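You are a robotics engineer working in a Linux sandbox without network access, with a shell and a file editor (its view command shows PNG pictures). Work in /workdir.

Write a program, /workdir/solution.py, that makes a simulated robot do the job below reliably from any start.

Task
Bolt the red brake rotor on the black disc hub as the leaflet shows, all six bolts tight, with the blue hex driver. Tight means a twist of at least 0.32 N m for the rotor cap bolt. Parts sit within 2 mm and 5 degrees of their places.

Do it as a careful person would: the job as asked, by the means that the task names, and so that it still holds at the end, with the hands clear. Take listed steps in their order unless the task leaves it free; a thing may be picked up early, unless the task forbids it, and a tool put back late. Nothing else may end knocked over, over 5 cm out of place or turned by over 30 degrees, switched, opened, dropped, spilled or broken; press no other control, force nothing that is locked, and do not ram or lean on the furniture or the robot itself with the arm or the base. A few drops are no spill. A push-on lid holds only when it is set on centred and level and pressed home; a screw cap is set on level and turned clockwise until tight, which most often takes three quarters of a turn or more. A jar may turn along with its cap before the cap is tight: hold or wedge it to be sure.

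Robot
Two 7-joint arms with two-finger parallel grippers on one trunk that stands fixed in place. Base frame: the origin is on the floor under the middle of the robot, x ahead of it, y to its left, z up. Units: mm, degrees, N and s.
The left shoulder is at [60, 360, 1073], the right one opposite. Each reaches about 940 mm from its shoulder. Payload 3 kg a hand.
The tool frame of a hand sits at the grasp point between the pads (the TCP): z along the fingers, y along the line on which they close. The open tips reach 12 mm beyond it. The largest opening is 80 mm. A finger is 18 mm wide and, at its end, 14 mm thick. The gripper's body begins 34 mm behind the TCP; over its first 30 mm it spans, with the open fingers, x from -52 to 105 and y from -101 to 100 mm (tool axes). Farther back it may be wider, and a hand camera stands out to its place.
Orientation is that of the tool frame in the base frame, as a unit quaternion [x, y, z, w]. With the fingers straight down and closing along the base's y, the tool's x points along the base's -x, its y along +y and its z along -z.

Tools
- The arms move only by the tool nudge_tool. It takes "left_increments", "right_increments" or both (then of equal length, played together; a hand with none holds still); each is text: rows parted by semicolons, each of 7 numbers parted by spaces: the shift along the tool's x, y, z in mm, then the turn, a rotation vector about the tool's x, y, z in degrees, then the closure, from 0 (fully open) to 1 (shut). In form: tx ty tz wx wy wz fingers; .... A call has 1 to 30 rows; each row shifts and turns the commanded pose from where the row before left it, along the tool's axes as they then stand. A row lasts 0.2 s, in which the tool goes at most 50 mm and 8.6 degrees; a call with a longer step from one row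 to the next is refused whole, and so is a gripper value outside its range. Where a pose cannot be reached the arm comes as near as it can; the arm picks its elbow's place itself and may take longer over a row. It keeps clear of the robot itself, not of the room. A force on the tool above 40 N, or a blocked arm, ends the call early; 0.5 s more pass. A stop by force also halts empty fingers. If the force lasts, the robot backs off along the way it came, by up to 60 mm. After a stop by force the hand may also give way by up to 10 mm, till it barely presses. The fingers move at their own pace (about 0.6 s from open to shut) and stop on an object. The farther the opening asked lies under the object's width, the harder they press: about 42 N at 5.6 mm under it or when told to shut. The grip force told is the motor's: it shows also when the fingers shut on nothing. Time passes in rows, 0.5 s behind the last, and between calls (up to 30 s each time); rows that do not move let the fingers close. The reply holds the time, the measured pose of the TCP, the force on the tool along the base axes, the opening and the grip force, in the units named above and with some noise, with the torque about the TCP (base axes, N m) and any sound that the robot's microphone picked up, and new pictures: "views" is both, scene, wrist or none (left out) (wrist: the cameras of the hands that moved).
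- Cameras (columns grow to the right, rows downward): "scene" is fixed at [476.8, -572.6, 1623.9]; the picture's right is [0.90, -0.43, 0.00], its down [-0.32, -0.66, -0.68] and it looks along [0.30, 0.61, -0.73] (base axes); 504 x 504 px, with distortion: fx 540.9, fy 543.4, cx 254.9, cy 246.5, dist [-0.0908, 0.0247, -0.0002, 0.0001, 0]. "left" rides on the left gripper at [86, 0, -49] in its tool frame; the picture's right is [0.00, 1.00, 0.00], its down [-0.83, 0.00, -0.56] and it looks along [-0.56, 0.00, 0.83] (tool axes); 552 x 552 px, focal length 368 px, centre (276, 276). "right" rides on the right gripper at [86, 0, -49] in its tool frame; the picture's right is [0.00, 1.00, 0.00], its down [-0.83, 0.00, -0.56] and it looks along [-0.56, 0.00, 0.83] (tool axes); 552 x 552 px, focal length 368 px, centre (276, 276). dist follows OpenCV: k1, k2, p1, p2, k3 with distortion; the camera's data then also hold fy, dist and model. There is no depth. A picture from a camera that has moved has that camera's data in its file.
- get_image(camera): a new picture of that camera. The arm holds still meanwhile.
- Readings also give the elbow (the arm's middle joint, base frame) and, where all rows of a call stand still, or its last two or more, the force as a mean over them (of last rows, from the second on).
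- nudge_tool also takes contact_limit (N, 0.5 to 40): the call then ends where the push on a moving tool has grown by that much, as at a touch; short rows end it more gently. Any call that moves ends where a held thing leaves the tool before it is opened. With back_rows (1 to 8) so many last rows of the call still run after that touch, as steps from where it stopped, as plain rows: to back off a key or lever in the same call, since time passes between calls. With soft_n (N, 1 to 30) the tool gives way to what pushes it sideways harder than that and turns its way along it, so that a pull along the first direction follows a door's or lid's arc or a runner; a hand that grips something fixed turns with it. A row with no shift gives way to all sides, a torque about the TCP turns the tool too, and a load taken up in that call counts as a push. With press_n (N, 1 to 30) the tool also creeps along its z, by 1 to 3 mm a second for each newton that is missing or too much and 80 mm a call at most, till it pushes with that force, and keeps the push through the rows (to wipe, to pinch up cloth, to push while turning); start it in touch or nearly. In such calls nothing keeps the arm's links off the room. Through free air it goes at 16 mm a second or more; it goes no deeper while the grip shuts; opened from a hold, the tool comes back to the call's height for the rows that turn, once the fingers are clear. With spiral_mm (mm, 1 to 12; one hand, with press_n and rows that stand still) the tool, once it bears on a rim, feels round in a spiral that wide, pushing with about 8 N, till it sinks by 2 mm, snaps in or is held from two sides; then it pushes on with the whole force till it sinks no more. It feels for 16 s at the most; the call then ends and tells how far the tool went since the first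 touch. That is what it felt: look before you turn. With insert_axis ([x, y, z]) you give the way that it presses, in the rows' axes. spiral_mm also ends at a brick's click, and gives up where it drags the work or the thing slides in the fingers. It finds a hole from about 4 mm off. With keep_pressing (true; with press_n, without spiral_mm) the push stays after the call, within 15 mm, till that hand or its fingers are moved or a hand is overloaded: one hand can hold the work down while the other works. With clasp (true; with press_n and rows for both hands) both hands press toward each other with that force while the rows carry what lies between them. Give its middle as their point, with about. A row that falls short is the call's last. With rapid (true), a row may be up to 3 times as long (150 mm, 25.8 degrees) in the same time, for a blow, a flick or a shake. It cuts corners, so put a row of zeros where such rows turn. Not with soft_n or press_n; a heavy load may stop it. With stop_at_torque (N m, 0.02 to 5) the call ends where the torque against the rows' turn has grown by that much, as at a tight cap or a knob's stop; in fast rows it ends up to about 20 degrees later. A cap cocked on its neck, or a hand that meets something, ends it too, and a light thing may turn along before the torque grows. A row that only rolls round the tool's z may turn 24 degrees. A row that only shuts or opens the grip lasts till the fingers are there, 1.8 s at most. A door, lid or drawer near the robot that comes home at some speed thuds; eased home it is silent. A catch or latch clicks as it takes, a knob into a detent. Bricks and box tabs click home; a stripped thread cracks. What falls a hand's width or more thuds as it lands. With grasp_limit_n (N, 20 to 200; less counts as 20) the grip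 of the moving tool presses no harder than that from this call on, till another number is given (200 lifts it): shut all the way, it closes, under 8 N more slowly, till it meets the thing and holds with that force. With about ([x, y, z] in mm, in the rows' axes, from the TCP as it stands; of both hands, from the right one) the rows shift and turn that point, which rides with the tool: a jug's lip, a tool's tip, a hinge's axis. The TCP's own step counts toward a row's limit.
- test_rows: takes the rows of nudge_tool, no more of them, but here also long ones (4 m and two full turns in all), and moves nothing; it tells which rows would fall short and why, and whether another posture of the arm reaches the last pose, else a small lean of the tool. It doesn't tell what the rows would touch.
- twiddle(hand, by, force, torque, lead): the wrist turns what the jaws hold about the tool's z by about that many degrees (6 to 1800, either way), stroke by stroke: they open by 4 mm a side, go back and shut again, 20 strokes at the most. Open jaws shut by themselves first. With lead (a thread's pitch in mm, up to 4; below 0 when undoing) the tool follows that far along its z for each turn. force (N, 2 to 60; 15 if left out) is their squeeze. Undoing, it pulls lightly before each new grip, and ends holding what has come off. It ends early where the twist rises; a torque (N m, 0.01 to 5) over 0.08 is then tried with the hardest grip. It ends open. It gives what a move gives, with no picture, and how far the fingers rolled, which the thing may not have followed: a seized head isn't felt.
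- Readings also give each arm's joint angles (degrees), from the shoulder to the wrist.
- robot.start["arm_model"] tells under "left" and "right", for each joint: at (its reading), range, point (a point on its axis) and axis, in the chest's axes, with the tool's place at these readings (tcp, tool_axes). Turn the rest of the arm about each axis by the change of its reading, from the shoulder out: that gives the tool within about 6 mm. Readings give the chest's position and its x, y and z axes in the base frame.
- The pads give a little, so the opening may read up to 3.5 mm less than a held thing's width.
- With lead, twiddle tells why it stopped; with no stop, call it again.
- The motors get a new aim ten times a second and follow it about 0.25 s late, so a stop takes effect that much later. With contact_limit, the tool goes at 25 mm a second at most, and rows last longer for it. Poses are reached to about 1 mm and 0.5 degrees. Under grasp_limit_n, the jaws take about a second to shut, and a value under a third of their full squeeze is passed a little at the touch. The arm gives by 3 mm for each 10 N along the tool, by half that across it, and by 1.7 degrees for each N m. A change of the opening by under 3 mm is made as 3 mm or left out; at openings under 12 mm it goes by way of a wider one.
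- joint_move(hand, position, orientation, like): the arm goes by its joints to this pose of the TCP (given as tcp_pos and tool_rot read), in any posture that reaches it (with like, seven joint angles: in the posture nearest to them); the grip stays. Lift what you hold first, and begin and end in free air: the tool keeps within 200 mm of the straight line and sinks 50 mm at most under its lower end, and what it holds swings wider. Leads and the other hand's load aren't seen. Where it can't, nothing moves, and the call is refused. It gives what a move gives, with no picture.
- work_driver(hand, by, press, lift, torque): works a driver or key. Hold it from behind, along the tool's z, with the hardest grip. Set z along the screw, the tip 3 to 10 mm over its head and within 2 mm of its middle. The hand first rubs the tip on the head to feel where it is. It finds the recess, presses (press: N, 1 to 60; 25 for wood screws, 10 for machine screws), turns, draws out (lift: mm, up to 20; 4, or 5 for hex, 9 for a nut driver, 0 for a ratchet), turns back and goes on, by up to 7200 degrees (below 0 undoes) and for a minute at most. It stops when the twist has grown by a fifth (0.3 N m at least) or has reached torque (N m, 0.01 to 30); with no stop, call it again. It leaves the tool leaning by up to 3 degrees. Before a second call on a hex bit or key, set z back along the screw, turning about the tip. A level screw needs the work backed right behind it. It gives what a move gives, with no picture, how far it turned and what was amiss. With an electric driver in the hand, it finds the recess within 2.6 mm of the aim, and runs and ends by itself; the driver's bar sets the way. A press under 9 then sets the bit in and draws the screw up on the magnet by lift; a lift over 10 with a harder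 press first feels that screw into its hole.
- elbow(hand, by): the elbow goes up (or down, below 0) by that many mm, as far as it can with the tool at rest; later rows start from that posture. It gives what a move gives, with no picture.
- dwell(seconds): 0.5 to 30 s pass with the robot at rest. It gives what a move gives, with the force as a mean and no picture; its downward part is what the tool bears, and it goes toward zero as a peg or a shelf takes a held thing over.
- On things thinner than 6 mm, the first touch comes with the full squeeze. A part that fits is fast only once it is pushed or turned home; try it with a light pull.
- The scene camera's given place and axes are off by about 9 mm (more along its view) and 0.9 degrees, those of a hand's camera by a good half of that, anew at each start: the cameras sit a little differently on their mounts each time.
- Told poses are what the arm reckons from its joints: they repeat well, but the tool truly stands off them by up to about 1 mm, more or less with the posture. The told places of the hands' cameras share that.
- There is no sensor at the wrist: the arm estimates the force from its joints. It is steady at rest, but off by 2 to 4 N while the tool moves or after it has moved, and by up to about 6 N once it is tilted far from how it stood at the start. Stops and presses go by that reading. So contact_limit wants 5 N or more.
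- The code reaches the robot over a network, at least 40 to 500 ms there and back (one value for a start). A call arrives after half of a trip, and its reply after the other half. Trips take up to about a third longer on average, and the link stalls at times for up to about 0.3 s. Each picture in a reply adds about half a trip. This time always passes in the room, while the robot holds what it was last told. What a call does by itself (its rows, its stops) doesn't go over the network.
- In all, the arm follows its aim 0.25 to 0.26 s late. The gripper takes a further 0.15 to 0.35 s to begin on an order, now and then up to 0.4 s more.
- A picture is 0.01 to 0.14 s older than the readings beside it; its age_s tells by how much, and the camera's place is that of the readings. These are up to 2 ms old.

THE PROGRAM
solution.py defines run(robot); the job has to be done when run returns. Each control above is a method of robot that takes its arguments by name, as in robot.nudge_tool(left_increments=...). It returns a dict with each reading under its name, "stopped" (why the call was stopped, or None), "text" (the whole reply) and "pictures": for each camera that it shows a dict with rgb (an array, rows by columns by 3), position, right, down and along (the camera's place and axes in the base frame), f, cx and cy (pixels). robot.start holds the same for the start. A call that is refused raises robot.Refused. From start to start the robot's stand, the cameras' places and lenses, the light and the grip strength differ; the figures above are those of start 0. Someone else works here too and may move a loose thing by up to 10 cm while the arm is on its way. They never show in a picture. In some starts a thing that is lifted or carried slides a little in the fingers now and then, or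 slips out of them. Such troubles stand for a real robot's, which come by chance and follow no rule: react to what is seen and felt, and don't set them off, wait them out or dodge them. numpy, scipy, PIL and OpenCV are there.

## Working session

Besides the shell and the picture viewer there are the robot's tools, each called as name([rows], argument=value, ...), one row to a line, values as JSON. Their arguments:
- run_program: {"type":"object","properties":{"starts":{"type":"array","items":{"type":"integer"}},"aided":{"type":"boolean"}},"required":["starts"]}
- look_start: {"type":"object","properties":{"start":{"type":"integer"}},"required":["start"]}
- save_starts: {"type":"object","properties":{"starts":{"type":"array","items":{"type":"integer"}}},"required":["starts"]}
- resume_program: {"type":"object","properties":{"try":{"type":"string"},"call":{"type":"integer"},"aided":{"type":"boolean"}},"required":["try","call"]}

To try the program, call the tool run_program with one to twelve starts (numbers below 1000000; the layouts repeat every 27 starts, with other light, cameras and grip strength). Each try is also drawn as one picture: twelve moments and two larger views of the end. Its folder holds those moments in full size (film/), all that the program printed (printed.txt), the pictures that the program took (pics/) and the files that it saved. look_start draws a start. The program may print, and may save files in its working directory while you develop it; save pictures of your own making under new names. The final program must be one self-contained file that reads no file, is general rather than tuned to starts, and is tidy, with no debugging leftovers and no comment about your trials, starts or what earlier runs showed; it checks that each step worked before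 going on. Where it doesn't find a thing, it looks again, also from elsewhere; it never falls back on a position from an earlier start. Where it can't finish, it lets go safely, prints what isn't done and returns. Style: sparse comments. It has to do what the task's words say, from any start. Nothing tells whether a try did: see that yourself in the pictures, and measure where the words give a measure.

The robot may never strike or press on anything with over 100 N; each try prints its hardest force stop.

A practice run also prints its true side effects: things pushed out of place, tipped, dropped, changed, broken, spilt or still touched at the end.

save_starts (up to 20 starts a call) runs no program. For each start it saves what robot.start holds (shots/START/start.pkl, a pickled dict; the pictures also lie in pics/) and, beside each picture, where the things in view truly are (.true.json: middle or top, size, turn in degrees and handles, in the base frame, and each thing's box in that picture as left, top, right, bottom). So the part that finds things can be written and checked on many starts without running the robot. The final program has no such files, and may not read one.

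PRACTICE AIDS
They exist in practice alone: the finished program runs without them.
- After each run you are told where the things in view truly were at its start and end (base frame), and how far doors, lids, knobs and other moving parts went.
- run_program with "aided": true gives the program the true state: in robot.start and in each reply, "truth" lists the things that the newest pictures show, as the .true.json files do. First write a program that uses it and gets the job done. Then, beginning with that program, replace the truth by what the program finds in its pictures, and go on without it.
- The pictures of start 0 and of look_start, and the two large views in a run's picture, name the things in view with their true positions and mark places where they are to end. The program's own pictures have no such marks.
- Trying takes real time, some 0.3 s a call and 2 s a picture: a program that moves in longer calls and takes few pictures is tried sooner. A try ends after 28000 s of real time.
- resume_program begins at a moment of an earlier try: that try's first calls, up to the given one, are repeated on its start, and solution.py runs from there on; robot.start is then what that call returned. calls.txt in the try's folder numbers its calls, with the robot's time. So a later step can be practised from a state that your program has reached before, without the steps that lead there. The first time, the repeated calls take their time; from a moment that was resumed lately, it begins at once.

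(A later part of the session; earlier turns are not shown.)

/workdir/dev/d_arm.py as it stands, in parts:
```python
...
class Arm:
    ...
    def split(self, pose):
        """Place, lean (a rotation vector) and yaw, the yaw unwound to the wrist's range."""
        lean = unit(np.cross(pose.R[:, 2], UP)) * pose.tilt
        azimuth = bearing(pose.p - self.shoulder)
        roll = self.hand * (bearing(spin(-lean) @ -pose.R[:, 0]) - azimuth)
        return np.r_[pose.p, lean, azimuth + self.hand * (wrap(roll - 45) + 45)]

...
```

run_program(starts=[123,124,125,126,127,128,129,130,131,132,133,134], aided=true)

```text
start 123: the program ran to its end; ended at 530 s after 342 calls; force stops 0; side effects: none; picture: runs/033_start123/film.png
truly, at the start (base frame, mm): red brake rotor middle [810.0, 140.0, 838.0], turned -70.0 degrees; rotor cap bolt middle [740.0, -130.0, 825.0], turned -90.0 degrees; rotor cap bolt middle [740.0, -158.0, 825.0], turned -90.0 degrees; rotor cap bolt middle [740.0, -186.0, 825.0], turned -90.0 degrees; rotor cap bolt middle [740.0, -214.0, 825.0], turned -90.0 degrees; rotor cap bolt middle [740.0, -242.0, 825.0], turned -90.0 degrees; rotor cap bolt middle [740.0, -270.0, 825.0], turned -90.0 degrees; blue hex driver middle [850.0, -220.0, 871.0], turned -90.0 degrees
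truly, at the end (base frame, mm): red brake rotor middle [709.0, 6.0, 931.0], turned -59.0 degrees; rotor cap bolt middle [740.0, -130.0, 825.0], turned -90.0 degrees; rotor cap bolt middle [740.0, -158.0, 825.0], turned -90.0 degrees; rotor cap bolt middle [740.0, -186.0, 825.0], turned -90.0 degrees; rotor cap bolt middle [740.0, -214.0, 825.0], turned -90.0 degrees; rotor cap bolt middle [751.0, -242.0, 812.0], turned 114.0 degrees; rotor cap bolt middle [719.0, -14.0, 936.0], turned -119.0 degrees
mount_rotor: the hub stands badly for the work
at call 61 103.1
start_bolt: the bolt is not in the fingers
at call 208 326.5
check_bolt: the bolt is not where it should be
at call 240 375.5
check_bolt: the bolt is not where it should be
at call 272 426.0
check_bolt: the bolt is not where it should be
at call 304 474.8
check_bolt: the bolt is not where it should be
at call 336 523.8
Not done: 1 of the 6 bolts are in and 0 are tight.

start 124: the program ran to its end; ended at 1233 s after 554 calls; force stops 1, the hardest at 40 N; side effects: none; picture: runs/033_start124/film.png
truly, at the start (base frame, mm): red brake rotor middle [760.0, 190.0, 838.0], turned -70.0 degrees; rotor cap bolt middle [690.0, -80.0, 825.0], turned -90.0 degrees; rotor cap bolt middle [690.0, -108.0, 825.0], turned -90.0 degrees; rotor cap bolt middle [690.0, -136.0, 825.0], turned -90.0 degrees; rotor cap bolt middle [690.0, -164.0, 825.0], turned -90.0 degrees; rotor cap bolt middle [690.0, -192.0, 825.0], turned -90.0 degrees; rotor cap bolt middle [690.0, -220.0, 825.0], turned -90.0 degrees; blue hex driver middle [800.0, -170.0, 871.0], turned -90.0 degrees; green star driver middle [730.0, 479.0, 806.0], turned -90.0 degrees; black disc hub middle [785.0, 20.0, 877.0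], turned -90.0 degrees
truly, at the end (base frame, mm): red brake rotor middle [662.0, 53.0, 931.0], turned -91.0 degrees; rotor cap bolt middle [642.0, 43.0, 931.0], turned -7.0 degrees; rotor cap bolt middle [644.0, 65.0, 931.0], turned -115.0 degrees; rotor cap bolt middle [682.0, 62.0, 931.0], turned 109.0 degrees; rotor cap bolt middle [660.0, 31.0, 931.0], turned -58.0 degrees
take_bolt: the right hand was stopped in row 1 (right hand): the force on the tool passed its limit at 40 N (the readings are from after the stop); the commanded pose is now the measured one
at call 351 750.7
Done: the rotor is on the hub and its six bolts are tight.

start 125: the program ran to its end; ended at 1024 s after 498 calls; force stops 0; side effects: none; picture: runs/033_start125/film.png
truly, at the start (base frame, mm): red brake rotor middle [660.0, 190.0, 838.0], turned -70.0 degrees; rotor cap bolt middle [590.0, -80.0, 825.0], turned -90.0 degrees; rotor cap bolt middle [590.0, -108.0, 825.0], turned -90.0 degrees; rotor cap bolt middle [590.0, -136.0, 825.0], turned -90.0 degrees; rotor cap bolt middle [590.0, -164.0, 825.0], turned -90.0 degrees; rotor cap bolt middle [590.0, -192.0, 825.0], turned -90.0 degrees; rotor cap bolt middle [590.0, -220.0, 825.0], turned -90.0 degrees; blue hex driver middle [700.0, -170.0, 871.0], turned -90.0 degrees; black disc hub middle [685.0, 20.0, 877.0], turned -90.0 degrees; rotor job board middle [640.0, 20.0, 824.0], turned -90.0 degrees; green star driver middle [630.0, 479.0, 806.0], turned -90.0 degrees
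truly, at the end (base frame, mm): red brake rotor middle [688.0, 21.0, 931.0], turned -91.0 degrees; rotor cap bolt middle [668.0, 12.0, 931.0], turned -106.0 degrees; rotor cap bolt middle [706.0, 9.0, 931.0], turned 46.0 degrees; rotor cap bolt middle [689.0, 43.0, 931.0], turned -13.0 degrees; rotor cap bolt middle [670.0, 34.0, 931.0], turned -124.0 degrees; rotor cap bolt middle [708.0, 31.0, 931.0], turned 107.0 degrees; rotor cap bolt middle [686.0, -1.0, 931.0], turned -73.0 degrees; blue hex driver middle [702.0, -169.0, 871.0], turned -90.0 degrees
Done: the rotor is on the hub and its six bolts are tight.

start 126: the program ran to its end; ended at 1012 s after 522 calls; force stops 1, the hardest at 40 N; side effects: none; picture: runs/033_start126/film.png
truly, at the start (base frame, mm): red brake rotor middle [710.0, 190.0, 838.0], turned -70.0 degrees; rotor cap bolt middle [640.0, -80.0, 825.0], turned -90.0 degrees; rotor cap bolt middle [640.0, -108.0, 825.0], turned -90.0 degrees; rotor cap bolt middle [640.0, -136.0, 825.0], turned -90.0 degrees; rotor cap bolt middle [640.0, -164.0, 825.0], turned -90.0 degrees; rotor cap bolt middle [640.0, -192.0, 825.0], turned -90.0 degrees; rotor cap bolt middle [640.0, -220.0, 825.0], turned -90.0 degrees; blue hex driver middle [750.0, -170.0, 871.0], turned -90.0 degrees; black disc hub middle [735.0, 20.0, 877.0], turned -90.0 degrees; rotor job board middle [690.0, 20.0, 824.0], turned -90.0 degrees; rotor leaflet middle [910.0, -230.0, 933.0], turned -90.0 degrees; green star driver middle [680.0, 479.0, 806.0], turned -90.0 degrees
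truly, at the end (base frame, mm): red brake rotor middle [700.0, 40.0, 931.0], turned -91.0 degrees; rotor cap bolt middle [640.0, -80.0, 825.0], turned -90.0 degrees; rotor cap bolt middle [693.0, -39.0, 812.0], turned -79.0 degrees; rotor cap bolt middle [701.0, 61.0, 936.0], turned 119.0 degrees; rotor cap bolt middle [681.0, 52.0, 931.0], turned -119.0 degrees; rotor cap bolt middle [719.0, 49.0, 931.0], turned 112.0 degrees; rotor cap bolt middle [698.0, 17.0, 931.0], turned -28.0 degrees
start_bolt: the bolt is not in the fingers
at call 356 726.3
check_bolt: the bolt is not where it should be
at call 388 781.5
check_bolt: the bolt is not where it should be
at call 420 837.2
check_bolt: the bolt is not where it should be
at call 452 893.0
check_bolt: the bolt is not where it should be
at call 484 948.6
check_bolt: the bolt is not where it should be
at call 516 1004.3
Not done: 4 of the 6 bolts are in and 3 are tight.

start 127: the program ran to its end; ended at 555 s after 363 calls; force stops 0; side effects: disc bolt on the floor; picture: runs/033_start127/film.png
truly, at the start (base frame, mm): red brake rotor middle [710.0, 140.0, 838.0], turned -70.0 degrees; rotor cap bolt middle [640.0, -130.0, 825.0], turned -90.0 degrees; rotor cap bolt middle [640.0, -158.0, 825.0], turned -90.0 degrees; rotor cap bolt middle [640.0, -186.0, 825.0], turned -90.0 degrees; rotor cap bolt middle [640.0, -214.0, 825.0], turned -90.0 degrees; rotor cap bolt middle [640.0, -242.0, 825.0], turned -90.0 degrees; rotor cap bolt middle [640.0, -270.0, 825.0], turned -90.0 degrees; blue hex driver middle [750.0, -220.0, 871.0], turned -90.0 degrees; black disc hub middle [735.0, -30.0, 877.0], turned -90.0 degrees; rotor job board middle [690.0, -30.0, 824.0], turned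 -90.0 degrees
truly, at the end (base frame, mm): red brake rotor middle [736.0, -30.0, 931.0], turned -88.0 degrees; rotor cap bolt middle [640.0, -130.0, 825.0], turned -90.0 degrees; rotor cap bolt middle [640.0, -158.0, 825.0], turned -90.0 degrees; rotor cap bolt middle [640.0, -186.0, 825.0], turned -90.0 degrees; rotor cap bolt middle [378.0, -713.0, 3.0], turned -4.0 degrees; rotor cap bolt middle [755.0, -20.0, 936.0], turned 114.0 degrees; rotor cap bolt middle [734.0, -52.0, 936.0], turned -74.0 degrees; green star driver middle [680.0, 429.0, 806.0], turned -90.0 degrees
start_bolt: the bolt does not enter its hole
at call 172 271.8
start_bolt: the bolt does not enter its hole
at call 256 391.0
survey: the bolt is not in the fingers
at call 261 396.0
check_bolt: the bolt is not where it should be
at call 293 445.4
check_bolt: the bolt is not where it should be
at call 325 497.0
check_bolt: the bolt is not where it should be
at call 357 548.4
Not done: 2 of the 6 bolts are in and 0 are tight.

start 128: the program ran to its end; ended at 728 s after 413 calls; force stops 0; side effects: none; picture: runs/033_start128/film.png
truly, at the start (base frame, mm): red brake rotor middle [810.0, 140.0, 838.0], turned -70.0 degrees; rotor cap bolt middle [740.0, -130.0, 825.0], turned -90.0 degrees; rotor cap bolt middle [740.0, -158.0, 825.0], turned -90.0 degrees; rotor cap bolt middle [740.0, -186.0, 825.0], turned -90.0 degrees; rotor cap bolt middle [740.0, -214.0, 825.0], turned -90.0 degrees; rotor cap bolt middle [740.0, -242.0, 825.0], turned -90.0 degrees; rotor cap bolt middle [740.0, -270.0, 825.0], turned -90.0 degrees; blue hex driver middle [850.0, -220.0, 871.0], turned -90.0 degrees; black disc hub middle [835.0, -30.0, 877.0], turned -90.0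 degrees; green star driver middle [780.0, 429.0, 806.0], turned -90.0 degrees; rotor job board middle [790.0, -30.0, 824.0], turned -90.0 degrees
truly, at the end (base frame, mm): red brake rotor middle [711.0, 2.0, 931.0], turned -90.0 degrees; rotor cap bolt middle [740.0, -130.0, 825.0], turned -90.0 degrees; rotor cap bolt middle [740.0, -158.0, 825.0], turned -89.0 degrees; rotor cap bolt middle [740.0, -186.0, 825.0], turned -90.0 degrees; rotor cap bolt middle [693.0, 14.0, 936.0], turned -121.0 degrees; rotor cap bolt middle [731.0, 12.0, 936.0], turned 108.0 degrees; rotor cap bolt middle [710.0, -20.0, 936.0], turned -45.0 degrees
tighten: the driver is not in the fingers
at call 157 298.1
survey: the driver was not found
at call 207 384.6
survey: the driver was not found
at call 257 468.5
survey: the driver was not found
at call 307 553.8
survey: the driver was not found
at call 357 637.8
survey: the driver was not found
at call 407 721.3
Not done: 3 of the 6 bolts are in and 0 are tight.

start 129: the program ran to its end; ended at 1145 s after 506 calls; force stops 0; side effects: none; picture: runs/033_start129/film.png
truly, at the start (base frame, mm): red brake rotor middle [760.0, 190.0, 838.0], turned -70.0 degrees; rotor cap bolt middle [690.0, -80.0, 825.0], turned -90.0 degrees; rotor cap bolt middle [690.0, -108.0, 825.0], turned -90.0 degrees; rotor cap bolt middle [690.0, -136.0, 825.0], turned -90.0 degrees; rotor cap bolt middle [690.0, -164.0, 825.0], turned -90.0 degrees; rotor cap bolt middle [690.0, -192.0, 825.0], turned -90.0 degrees; rotor cap bolt middle [690.0, -220.0, 825.0], turned -90.0 degrees; blue hex driver middle [800.0, -170.0, 871.0], turned -90.0 degrees; green star driver middle [730.0, 479.0, 806.0], turned -90.0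 degrees; black disc hub middle [785.0, 20.0, 877.0], turned -90.0 degrees; rotor job board middle [740.0, 20.0, 824.0], turned -90.0 degrees
truly, at the end (base frame, mm): red brake rotor middle [659.0, 51.0, 931.0], turned -92.0 degrees; rotor cap bolt middle [639.0, 41.0, 931.0], turned 4.0 degrees; rotor cap bolt middle [641.0, 63.0, 931.0], turned -115.0 degrees; rotor cap bolt middle [679.0, 60.0, 931.0], turned -18.0 degrees; rotor cap bolt middle [657.0, 29.0, 931.0], turned -47.0 degrees
Done: the rotor is on the hub and its six bolts are tight.

start 130: the program ran to its end; ended at 1099 s after 474 calls; force stops 0; side effects: none; picture: runs/033_start130/film.png
truly, at the start (base frame, mm): red brake rotor middle [710.0, 140.0, 838.0], turned -70.0 degrees; rotor cap bolt middle [640.0, -130.0, 825.0], turned -90.0 degrees; rotor cap bolt middle [640.0, -158.0, 825.0], turned -90.0 degrees; rotor cap bolt middle [640.0, -186.0, 825.0], turned -90.0 degrees; rotor cap bolt middle [640.0, -214.0, 825.0], turned -90.0 degrees; rotor cap bolt middle [640.0, -242.0, 825.0], turned -90.0 degrees; rotor cap bolt middle [640.0, -270.0, 825.0], turned -90.0 degrees; blue hex driver middle [750.0, -220.0, 871.0], turned -90.0 degrees; green star driver middle [680.0, 429.0, 806.0], turned -90.0 degrees; black disc hub middle [735.0, -30.0, 877.0], turned -90.0 degrees; rotor job board middle [690.0, -30.0, 824.0], turned -90.0 degrees; rotor leaflet middle [910.0, -280.0, 933.0], turned -90.0 degrees
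truly, at the end (base frame, mm): red brake rotor middle [736.0, -29.0, 931.0], turned -91.0 degrees; rotor cap bolt middle [717.0, -39.0, 931.0], turned -103.0 degrees; rotor cap bolt middle [755.0, -42.0, 931.0], turned 59.0 degrees; rotor cap bolt middle [738.0, -7.0, 931.0], turned -175.0 degrees; rotor cap bolt middle [718.0, -17.0, 931.0], turned -114.0 degrees; rotor cap bolt middle [756.0, -20.0, 931.0], turned 115.0 degrees; rotor cap bolt middle [735.0, -51.0, 931.0], turned -39.0 degrees; green star driver middle [680.0, 429.0, 806.0], turned -90.0 degrees
Done: the rotor is on the hub and its six bolts are tight.

start 131: the program ran to its end; ended at 1052 s after 516 calls; force stops 0; side effects: none; picture: runs/033_start131/film.png
truly, at the start (base frame, mm): red brake rotor middle [810.0, 140.0, 838.0], turned -70.0 degrees; rotor cap bolt middle [740.0, -130.0, 825.0], turned -90.0 degrees; rotor cap bolt middle [740.0, -158.0, 825.0], turned -90.0 degrees; rotor cap bolt middle [740.0, -186.0, 825.0], turned -90.0 degrees; rotor cap bolt middle [740.0, -214.0, 825.0], turned -90.0 degrees; rotor cap bolt middle [740.0, -242.0, 825.0], turned -90.0 degrees; rotor cap bolt middle [740.0, -270.0, 825.0], turned -90.0 degrees; rotor job board middle [790.0, -30.0, 824.0], turned -90.0 degrees; black disc hub middle [835.0, -30.0, 877.0], turned -90.0 degrees; blue hex driver middle [850.0, -220.0, 871.0], turned -90.0 degrees; green star driver middle [780.0, 429.0, 806.0], turned -90.0 degrees
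truly, at the end (base frame, mm): red brake rotor middle [710.0, 2.0, 931.0], turned -91.0 degrees; rotor cap bolt middle [690.0, -8.0, 931.0], turned 6.0 degrees; rotor cap bolt middle [728.0, -10.0, 931.0], turned -57.0 degrees; rotor cap bolt middle [692.0, 14.0, 931.0], turned -104.0 degrees; rotor cap bolt middle [730.0, 12.0, 931.0], turned 107.0 degrees; rotor cap bolt middle [709.0, -20.0, 931.0], turned -77.0 degrees
Done: the rotor is on the hub and its six bolts are tight.

start 132: the program ran to its end; ended at 621 s after 349 calls; force stops 0; side effects: none; picture: runs/033_start132/film.png
truly, at the start (base frame, mm): red brake rotor middle [760.0, 190.0, 838.0], turned -70.0 degrees; rotor cap bolt middle [690.0, -80.0, 825.0], turned -90.0 degrees; rotor cap bolt middle [690.0, -108.0, 825.0], turned -90.0 degrees; rotor cap bolt middle [690.0, -136.0, 825.0], turned -90.0 degrees; rotor cap bolt middle [690.0, -164.0, 825.0], turned -90.0 degrees; rotor cap bolt middle [690.0, -192.0, 825.0], turned -90.0 degrees; rotor cap bolt middle [690.0, -220.0, 825.0], turned -90.0 degrees; blue hex driver middle [800.0, -170.0, 871.0], turned -90.0 degrees; green star driver middle [730.0, 479.0, 806.0], turned -90.0 degrees; black disc hub middle [785.0, 20.0, 877.0], turned -90.0 degrees; rotor job board middle [740.0, 20.0, 824.0], turned -90.0 degrees
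truly, at the end (base frame, mm): red brake rotor middle [659.0, 51.0, 931.0], turned -88.0 degrees; rotor cap bolt middle [690.0, -80.0, 825.0], turned -90.0 degrees; rotor cap bolt middle [690.0, -108.0, 825.0], turned -90.0 degrees; rotor cap bolt middle [690.0, -136.0, 825.0], turned -90.0 degrees; rotor cap bolt middle [690.0, -164.0, 825.0], turned -90.0 degrees; rotor cap bolt middle [690.0, -192.0, 825.0], turned -90.0 degrees
start_bolt: the bolt does not enter its hole
at call 150 272.6
start_bolt: the bolt does not enter its hole
at call 231 405.6
survey: the bolt is not in the fingers
at call 247 432.8
check_bolt: the bolt is not where it should be
at call 279 494.0
check_bolt: the bolt is not where it should be
at call 311 554.2
check_bolt: the bolt is not where it should be
at call 343 613.3
Not done: 0 of the 6 bolts are in and 0 are tight.

start 133: the program ran to its end; ended at 1284 s after 499 calls; force stops 0; side effects: none; picture: runs/033_start133/film.png
truly, at the start (base frame, mm): red brake rotor middle [810.0, 140.0, 838.0], turned -70.0 degrees; rotor cap bolt middle [740.0, -130.0, 825.0], turned -90.0 degrees; rotor cap bolt middle [740.0, -158.0, 825.0], turned -90.0 degrees; rotor cap bolt middle [740.0, -186.0, 825.0], turned -90.0 degrees; rotor cap bolt middle [740.0, -214.0, 825.0], turned -90.0 degrees; rotor cap bolt middle [740.0, -242.0, 825.0], turned -90.0 degrees; rotor cap bolt middle [740.0, -270.0, 825.0], turned -90.0 degrees; blue hex driver middle [850.0, -220.0, 871.0], turned -90.0 degrees; green star driver middle [780.0, 429.0, 806.0], turned -90.0 degrees; black disc hub middle [835.0, -30.0, 877.0], turned -90.0 degrees; rotor job board middle [790.0, -30.0, 824.0], turned -90.0 degrees
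truly, at the end (base frame, mm): red brake rotor middle [713.0, 5.0, 931.0], turned -90.0 degrees; rotor cap bolt middle [694.0, -5.0, 931.0], turned -125.0 degrees; rotor cap bolt middle [732.0, -7.0, 931.0], turned -45.0 degrees; rotor cap bolt middle [715.0, 27.0, 931.0], turned 71.0 degrees; rotor cap bolt middle [695.0, 17.0, 931.0], turned -106.0 degrees; rotor cap bolt middle [733.0, 15.0, 931.0], turned 115.0 degrees; rotor cap bolt middle [712.0, -17.0, 931.0], turned 115.0 degrees
Done: the rotor is on the hub and its six bolts are tight.

start 134: the program ran to its end; ended at 1145 s after 530 calls; force stops 0; side effects: none; picture: runs/033_start134/film.png
truly, at the start (base frame, mm): red brake rotor middle [760.0, 190.0, 838.0], turned -70.0 degrees; rotor cap bolt middle [690.0, -80.0, 825.0], turned -90.0 degrees; rotor cap bolt middle [690.0, -108.0, 825.0], turned -90.0 degrees; rotor cap bolt middle [690.0, -136.0, 825.0], turned -90.0 degrees; rotor cap bolt middle [690.0, -164.0, 825.0], turned -90.0 degrees; rotor cap bolt middle [690.0, -192.0, 825.0], turned -90.0 degrees; rotor cap bolt middle [690.0, -220.0, 825.0], turned -90.0 degrees; blue hex driver middle [800.0, -170.0, 871.0], turned -90.0 degrees; rotor leaflet middle [960.0, -230.0, 933.0], turned -90.0 degrees
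truly, at the end (base frame, mm): red brake rotor middle [661.0, 52.0, 931.0], turned -91.0 degrees; rotor cap bolt middle [641.0, 43.0, 931.0], turned 159.0 degrees; rotor cap bolt middle [679.0, 39.0, 931.0], turned -55.0 degrees; rotor cap bolt middle [643.0, 65.0, 931.0], turned -119.0 degrees; rotor cap bolt middle [681.0, 61.0, 931.0], turned 105.0 degrees; rotor cap bolt middle [659.0, 30.0, 931.0], turned -42.0 degrees
Done: the rotor is on the hub and its six bolts are tight.
```

```bash
cd /workdir; cat > dev/dep.sh <<'E'
#!/bin/bash
for d in runs/$1_start*; do echo "== $d"; grep -E "depth|rise|#####| plan " $d/trace.txt | sed 's/\[ /[/' | awk '{ if ($3=="depth") {x=$0; sub(/.*</,"",x); split(x,a," "); printf "%s d=%s x=%s | ", $1, $4, a[1]} else if ($3=="rise") printf "r=%s | ", $4; else if ($3=="plan") printf "\n  [%s %s] ", $4,$5; else printf "\n%s", substr($0,1,100) }'; echo; done
E
chmod +x dev/dep.sh; dev/dep.sh 033
```

```text
== runs/033_start123

  61  103.1 ##### TROUBLE the hub stands badly for the work
  [0 -4.50] 164 d=2.06 x=-3.87 | 
  [0 4.50] 183 d=-2.10 x=5.15 | r=2.60 | 191 d=-0.11 x=5.21 | r=3.20 | 198 d=-3.43 x=7.85 | r=2.40 | 205 d=-3.05 x=7.80 | r=3.00 | 
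 208  326.5 ##### TROUBLE the bolt is not in the fingers
 240  375.5 ##### TROUBLE the bolt is not where it should be
 272  426.0 ##### TROUBLE the bolt is not where it should be
 304  474.8 ##### TROUBLE the bolt is not where it should be
 336  523.8 ##### TROUBLE the bolt is not where it should be
== runs/033_start124

  [0 -4.50] 103 d=2.35 x=-3.64 | 
  [0 -4.50] 125 d=1.86 x=-3.29 | 
  [0 -4.50] 146 d=2.29 x=-3.31 | 
  [0 4.50] 318 d=2.55 x=4.90 | 
  [0 -4.50] 339 d=1.69 x=-3.87 | 
  [8 4.50] 
 351  750.7 ##### TROUBLE the right hand was stopped in row 1 (right hand): the force on the tool pa
  [8 4.50] 396 d=1.34 x=4.00 | 
== runs/033_start125

  [0 -4.50] 85 d=1.77 x=-4.46 | 
  [0 -4.50] 107 d=1.92 x=-3.88 | 
  [0 -4.50] 129 d=2.36 x=-3.94 | 
  [0 4.50] 298 d=1.34 x=4.72 | 
  [0 -4.50] 318 d=2.25 x=-4.75 | 
  [0 -4.50] 339 d=2.34 x=-4.67 | 
== runs/033_start126

  [0 -4.50] 101 d=2.20 x=-4.79 | 
  [0 -4.50] 121 d=1.97 x=-5.81 | 
  [0 -4.50] 141 d=2.14 x=-4.07 | 
  [0 4.50] 341 d=2.18 x=4.24 | 
  [0 -4.50] 
 356  726.3 ##### TROUBLE the bolt is not in the fingers
 388  781.5 ##### TROUBLE the bolt is not where it should be
 420  837.2 ##### TROUBLE the bolt is not where it should be
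 452  893.0 ##### TROUBLE the bolt is not where it should be
 484  948.6 ##### TROUBLE the bolt is not where it should be
 516 1004.3 ##### TROUBLE the bolt is not where it should be
== runs/033_start127

  [0 -4.50] 86 d=2.24 x=-4.83 | 
  [0 -4.50] 107 d=2.01 x=-3.64 | 
  [0 -4.50] 126 d=-1.79 x=-2.63 | r=3.10 | 131 d=-1.79 x=-2.64 | r=3.50 | 139 d=0.13 x=-2.64 | r=3.10 | 144 d=-2.70 x=-0.56 | r=3.00 | 152 d=-2.46 x=-0.57 | r=2.50 | 157 d=-2.21 x=-0.73 | r=2.40 | 163 d=-2.26 x=-0.74 | r=2.80 | 170 d=-2.24 x=-0.75 | r=2.60 | 
 172  271.8 ##### TROUBLE the bolt does not enter its hole207 d=-2.83 x=-0.15 | r=2.40 | 213 d=-2.81 x=-0.16 | r=3.00 | 220 d=-2.73 x=-0.21 | r=2.90 | 226 d=-2.89 x=-0.21 | r=2.70 | 234 d=-1.87 x=-0.45 | r=2.90 | 240 d=-1.73 x=-0.32 | r=2.40 | 247 d=-1.75 x=-0.42 | r=2.50 | 254 d=-1.96 x=-0.41 | r=2.30 | 
 256  391.0 ##### TROUBLE the bolt does not enter its hole
 261  396.0 ##### TROUBLE the bolt is not in the fingers
 293  445.4 ##### TROUBLE the bolt is not where it should be
 325  497.0 ##### TROUBLE the bolt is not where it should be
 357  548.4 ##### TROUBLE the bolt is not where it should be
== runs/033_start128

  [0 -4.50] 102 d=1.84 x=-4.24 | 
  [0 -4.50] 124 d=1.95 x=-4.41 | 
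  [0 -4.50] 144 d=2.53 x=-4.23 | 
 157  298.1 ##### TROUBLE the driver is not in the fingers
 207  384.6 ##### TROUBLE the driver was not found
 257  468.5 ##### TROUBLE the driver was not found
 307  553.8 ##### TROUBLE the driver was not found
 357  637.8 ##### TROUBLE the driver was not found
 407  721.3 ##### TROUBLE the driver was not found
== runs/033_start129

  [0 -4.50] 101 d=1.86 x=-6.22 | 
  [0 -4.50] 121 d=2.50 x=-5.51 | 
  [0 -4.50] 141 d=1.60 x=-5.88 | 
  [0 4.50] 309 d=1.76 x=3.23 | 
  [0 -4.50] 328 d=2.27 x=-5.40 | 
  [8 4.50] 349 d=1.82 x=3.30 | 
== runs/033_start130

  [0 -4.50] 83 d=1.94 x=-4.68 | 
  [0 -4.50] 103 d=2.48 x=-5.74 | 
  [0 -4.50] 125 d=2.10 x=-4.59 | 
  [0 -4.50] 283 d=1.89 x=-4.30 | 
  [0 -4.50] 304 d=1.83 x=-4.55 | 
  [0 -4.50] 323 d=2.30 x=-4.93 | 
== runs/033_start131

  [0 -4.50] 101 d=2.19 x=-3.49 | 
  [0 -4.50] 121 d=2.66 x=-3.78 | 
  [0 -4.50] 141 d=-1.08 x=-3.82 | r=2.50 | 149 d=1.95 x=-3.86 | 
  [0 4.50] 312 d=2.24 x=4.84 | 
  [0 -4.50] 333 d=2.09 x=-4.16 | 
  [8 4.50] 354 d=2.55 x=3.87 | 
== runs/033_start132

  [0 -4.50] 103 d=0.44 x=-5.41 | r=2.90 | 108 d=-2.73 x=-3.66 | r=2.90 | 114 d=-2.33 x=-3.66 | r=2.70 | 121 d=-2.35 x=-3.81 | r=3.10 | 129 d=-2.02 x=-2.99 | r=2.70 | 136 d=-2.29 x=-3.05 | r=2.30 | 141 d=-1.95 x=-3.01 | r=2.80 | 148 d=-1.89 x=-3.03 | r=2.70 | 
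 150  272.6 ##### TROUBLE the bolt does not enter its hole185 d=-2.40 x=-2.39 | r=2.20 | 191 d=-2.38 x=-2.41 | r=2.90 | 198 d=-2.13 x=-2.41 | r=3.10 | 205 d=-2.36 x=-2.45 | r=2.30 | 213 d=-1.55 x=-2.78 | r=2.60 | 218 d=-1.82 x=-2.51 | r=2.30 | 224 d=-1.80 x=-2.52 | r=2.20 | 229 d=-1.59 x=-2.56 | r=2.50 | 
 231  405.6 ##### TROUBLE the bolt does not enter its hole
 247  432.8 ##### TROUBLE the bolt is not in the fingers
 279  494.0 ##### TROUBLE the bolt is not where it should be
 311  554.2 ##### TROUBLE the bolt is not where it should be
 343  613.3 ##### TROUBLE the bolt is not where it should be
== runs/033_start133

  [0 -4.50] 100 d=3.04 x=-3.60 | 
  [0 -4.50] 122 d=2.59 x=-4.25 | 
  [0 -4.50] 144 d=2.05 x=-3.31 | 
  [0 4.50] 301 d=2.31 x=5.31 | 
  [0 -4.50] 320 d=2.16 x=-3.15 | 
  [0 -4.50] 341 d=2.14 x=-3.55 | 
== runs/033_start134

  [0 -4.50] 101 d=2.31 x=-4.63 | 
  [0 -4.50] 121 d=2.06 x=-4.30 | 
  [0 -4.50] 142 d=1.78 x=-4.65 | 
  [0 4.50] 312 d=2.11 x=4.14 | 
  [0 -4.50] 333 d=2.17 x=-4.78 | 
  [0 -4.50] 353 d=1.97 x=-4.36 | 
```

```bash
cd /workdir && echo 128; awk '$1>=146 && $1<=160' runs/033_start128/trace.txt | cut -c1-220 | grep -v "look "; echo 123;  awk '$1>=34 && $1<=62' runs/033_start123/trace.txt | cut -c1-160 | grep -v "look "
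```

```text
128
 146  277.7     r go 6 <688.30 17.13 972.75 y146.76 t0.36> e [-0.6  0.2  0.5] f [1.50 -1.50 -2.30] tw -0.02 w 13.90 g 0.10  
 146  277.7 ===== start_bolt
 147  279.0     r go 3 <689.00 18.03 972.25 y146.76 t0.36> e [0.27 0.54 0.47] f [1.20 -2.20 -1.80] tw -0.00 w 13.90 g 0.10  
 148  279.0         TRUE rotor cap bolt [693.00 14.00 936.00] -121.00 0 [929.00 942.00]
 148  279.0 seen rotor <710.61 2.84 931.48 y-30.48 t0.00> 0.80 moved [ 0.09 -0.04  0.02] tried 0
 148  279.0 seen bolt <691.80 15.04 941.48 y0.00 t0.00> 0.80 moved [-0.46  0.06  0.  ] tried 0
 148  279.0 ===== check_bolt
 149  280.8     r go 1 <688.70 18.19 971.58 y146.76 t0.36> e [-0.07  0.47 -0.46] f [0.80 -1.30 -1.70] tw 0.02 w 39.80 g 0.00  
 150  285.6     r go 20 <846.20 -219.31 962.98 y-89.82 t2.46> e [0.25 0.28 0.18] f [1.70 -1.60 -0.10] tw -0.07 w 39.80 g 0.00  
 151  285.6 seen driver <849.67 -219.61 922.84 y89.96 t0.00> 0.96 moved [ 0.27 -0.63  0.  ] tried 0
 152  288.6     r go 9 <846.98 -219.64 922.32 y-89.83 t1.75> e [ 0.25  0.49 -0.48] f [0.90 0.80 0.00] tw -0.00 w 39.80 g 0.10  
 153  289.9     r go 1 <846.98 -219.34 922.22 y-89.83 t1.75> e [ 0.25  0.79 -0.58] f [0.90 0.70 0.00] tw -0.00 w 16.90 g 29.20  
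 154  290.9     r go 1 <846.88 -219.34 922.22 y-89.83 t1.59> e [ 0.15  0.79 -0.58] f [0.70 0.70 0.20] tw -0.00 w 16.90 g 29.00  
 155  294.5     r go 14 <844.38 -219.74 986.52 y-89.83 t2.80> e [ 0.09  0.83 -0.19] f [1.00 0.00 -2.00] tw -0.10 w 16.90 g 29.20  
 156  294.5         TRUE blue hex driver [847.00 -220.00 935.00] -90.00 3 [873.00 998.00]
 156  294.5 seen driver <844.53 -220.42 987.36 y90.14 t2.92> 0.93 moved [-0.1  -0.68  0.98] tried 0
 156  294.5 seen driver <844.52 -220.37 987.37 y90.15 t2.91> 0.92 moved [-0.01  0.05  0.01] tried 0
 156  294.5 seen driver <844.52 -220.39 987.38 y90.15 t2.91> 0.92 moved [ 0.   -0.01  0.  ] tried 0
 156  294.5 driver <0.64 0.06 -1.01 y-180.00 t0.09> [  0.47   0.11 112.69]
 156  294.5 ===== take_driver
 157  298.1     r go 21 <779.41 -132.04 1078.65 y-35.83 t3.39> e [0. 0. 0.] f [1.50 -1.40 -1.10] tw -0.05 w 0.00 g 22.90 stopped in row 12 (right hand): the held thing left the tool; the commanded pose is now the measure
 157  298.1 ##### TROUBLE the driver is not in the fingers
 157  298.1 ===== trouble
 158  298.1         NOW red brake rotor [711.00 2.00 931.00] -90.00 0 [930.00 932.00]
 158  298.1         NOW rotor cap bolt [693.00 14.00 936.00] -121.00 0 [929.00 942.00]
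 158  298.1         NOW rotor cap bolt [731.00 12.00 936.00] 108.00 0 [929.00 942.00]
 158  298.1         NOW rotor cap bolt [710.00 -20.00 936.00] -45.00 0 [929.00 942.00]
 158  298.1         NOW blue hex driver [744.00 -103.00 864.00] -131.00 85 [819.00 909.00]
 158  298.1         NOW black disc hub [711.00 2.00 877.00] -90.00 0 [809.00 945.00]
 159  298.1         NOW red brake rotor [711.00 2.00 931.00] -90.00 0 [930.00 932.00]
 159  298.1         NOW rotor cap bolt [693.00 14.00 936.00] -121.00 0 [929.00 942.00]
 159  298.1         NOW rotor cap bolt [731.00 12.00 936.00] 108.00 0 [929.00 942.00]
 159  298.1         NOW rotor cap bolt [710.00 -20.00 936.00] -45.00 0 [929.00 942.00]
 159  298.1         NOW blue hex driver [734.00 -144.00 829.00] -134.00 101 [809.00 850.00]
 159  298.1         NOW black disc hub [711.00 2.00 877.00] -90.00 0 [809.00 945.00]
 160  300.6     l go 1 <399.64 399.96 1150.19 y180.00 t0.32> e [-1.4  0.1 -1. ] f [-2.40 3.30 -0.20] tw 0.16 w 26.70 g 0.00  
123
  34   49.7     r go 1 <816.05 -48.26 1017.49 y-126.91 t11.00> e [ 0.11  0.25 -0.02] f [0.30 0.60 1.30] tw -0.20 w 80.00 g 0.00  
  35   52.5     r go 10 <792.95 -47.46 931.29 y-156.78 t40.13> e [-0.21 -0.51 -0.46] f [0.70 1.50 3.70] tw -0.08 w 80.00 g 0.10  
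  36   52.5 seen hub <836.58 -28.38 930.81 y-29.85 t0.00> 0.49 moved [0.86 0.4  0.  ] tried 0
  37   56.3     r go 16 <820.46 -35.39 898.17 y-156.78 t40.13> e [-0.18 -0.2   0.89] f [0.10 1.70 4.10] tw -0.07 w 80.00 g 0.00  
  38   57.3     r go 2 <820.46 -35.49 898.47 y-156.78 t40.13> e [-0.18 -0.3   1.19] f [0.30 1.90 4.00] tw -0.08 w 80.00 g 0.10  
  39   58.4     r go 1 <820.26 -35.29 898.27 y-156.47 t39.71> e [-0.38 -0.1   0.99] f [0.30 1.80 1.40] tw -0.05 w 38.20 g 0.10  
  40   62.5     r go 18 <825.26 -33.59 920.47 y-157.30 t39.71> e [ 1.87  0.42 -4.81] f [-1.40 1.40 -15.70] tw -0.43 w 38.00 g 0.20  
  40   62.5 borne 17.10 38.00
  41   67.5     r go 22 <718.06 -24.69 921.07 y-157.44 t39.72> e [ 1.54 -0.1  -4.21] f [4.80 0.20 -16.10] tw -0.51 w 38.00 g 0.10  
  42   69.2     r go 6 <715.86 -1.59 926.47 y-157.33 t40.05> e [0. 0. 0.] f [-4.90 0.00 -8.40] tw -0.18 w 37.70 g 0.20 stopped in row 6 (right hand): the force 
  43   70.2     r go 2 <715.96 6.11 926.97 y-156.77 t39.96> e [-0.56  0.7   1.69] f [-6.40 -2.00 -4.50] tw -0.42 w 37.70 g 0.10  
  44   75.3     r go 23 <699.76 -9.89 908.77 y-157.27 t39.97> e [ 5.31 -5.87  3.49] f [4.20 -7.60 -1.80] tw -0.25 w 39.80 g 4.50  
  45   76.9     r go 5 <695.96 -13.49 903.67 y-157.55 t40.27> e [ 5.19 -7.9   7.39] f [-1.10 -13.50 4.70] tw -0.19 w 40.50 g 5.70  
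  46   78.2     r go 4 <694.16 -12.79 901.77 y-157.57 t40.45> e [ 3.39 -7.2   5.49] f [-2.40 -17.60 7.80] tw -0.25 w 41.40 g 8.50  
  47   79.6     r go 4 <687.06 -1.49 895.27 y-156.63 t39.94> e [-3.71  4.1  -1.01] f [-10.00 -8.60 4.00] tw -0.34 w 38.40 g 1.30  
  48   82.1     r go 1 <686.96 0.31 899.27 y-157.86 t40.56> e [-1.96  3.85  3.49] f [-4.50 -1.60 -2.70] tw -0.45 w 79.80 g 0.00  
  49   83.7     r go 12 <682.46 -2.59 900.57 y-156.27 t39.84> e [0. 0. 0.] f [-4.20 0.70 -0.80] tw -0.25 w 79.60 g 0.10 stopped in row 5 (right hand): the force
  50   86.2     r go 10 <664.06 -17.69 929.27 y-156.44 t39.37> e [-0.11 -0.74 -1.49] f [-0.40 0.90 1.50] tw -0.07 w 79.80 g 0.00  
  50   86.2 ===== move_hub
  51   89.3     r go 13 <402.56 -398.69 1152.77 y-179.54 t0.26> e [2.56 1.31 2.77] f [0.40 1.30 1.50] tw -0.17 w 79.80 g 0.20  
  52   93.5     l go 14 <684.01 0.44 1020.49 y-178.97 t8.26> e [-0.49 -0.4   0.21] f [-2.10 0.90 -0.30] tw -0.10 w 80.00 g 0.00  
  53   93.5         TRUE black disc hub [726.00 -23.00 877.00] -120.00 0 [809.00 945.00]
  54   96.1     l go 10 <695.95 19.89 1021.01 y120.98 t7.85> e [ 0.68 -0.38  0.72] f [-1.40 0.20 -1.00] tw 0.08 w 80.00 g 0.00  
  55   96.1 hub <706.63 2.26 935.12 y-7.68 t0.00> 0.06 0.05
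  56   98.4     l go 8 <586.05 42.71 1153.97 y160.66 t0.11> e [-0.04 -0.1  -0.63] f [-0.50 0.70 -0.80] tw -0.10 w 80.00 g 0.10  
  58  100.5     l go 7 <700.75 -20.93 1018.58 y-179.77 t7.91> e [ 0.26 -0.1  -0.11] f [-1.40 0.10 -0.10] tw -0.09 w 80.00 g 0.10  
  60  103.1     l go 10 <711.69 -1.84 1019.36 y120.08 t7.91> e [ 0.12 -0.28  0.67] f [-1.90 -0.70 0.00] tw 0.07 w 80.00 g 0.10  
  61  103.1 hub <725.79 -22.08 929.54 y0.47 t0.00> 0.98 0.64
  61  103.1 hub <725.79 -22.08 929.54 y0.47 t0.00>
  61  103.1 ##### TROUBLE the hub stands badly for the work
  61  103.1 ===== trouble
  62  103.1         NOW red brake rotor [810.00 140.00 838.00] -70.00 0 [837.00 839.00]
  62  103.1         NOW black disc hub [726.00 -23.00 877.00] -120.00 0 [809.00 945.00]
  62  103.1         NOW blue hex driver [850.00 -220.00 871.00] -90.00 0 [809.00 933.00]
```

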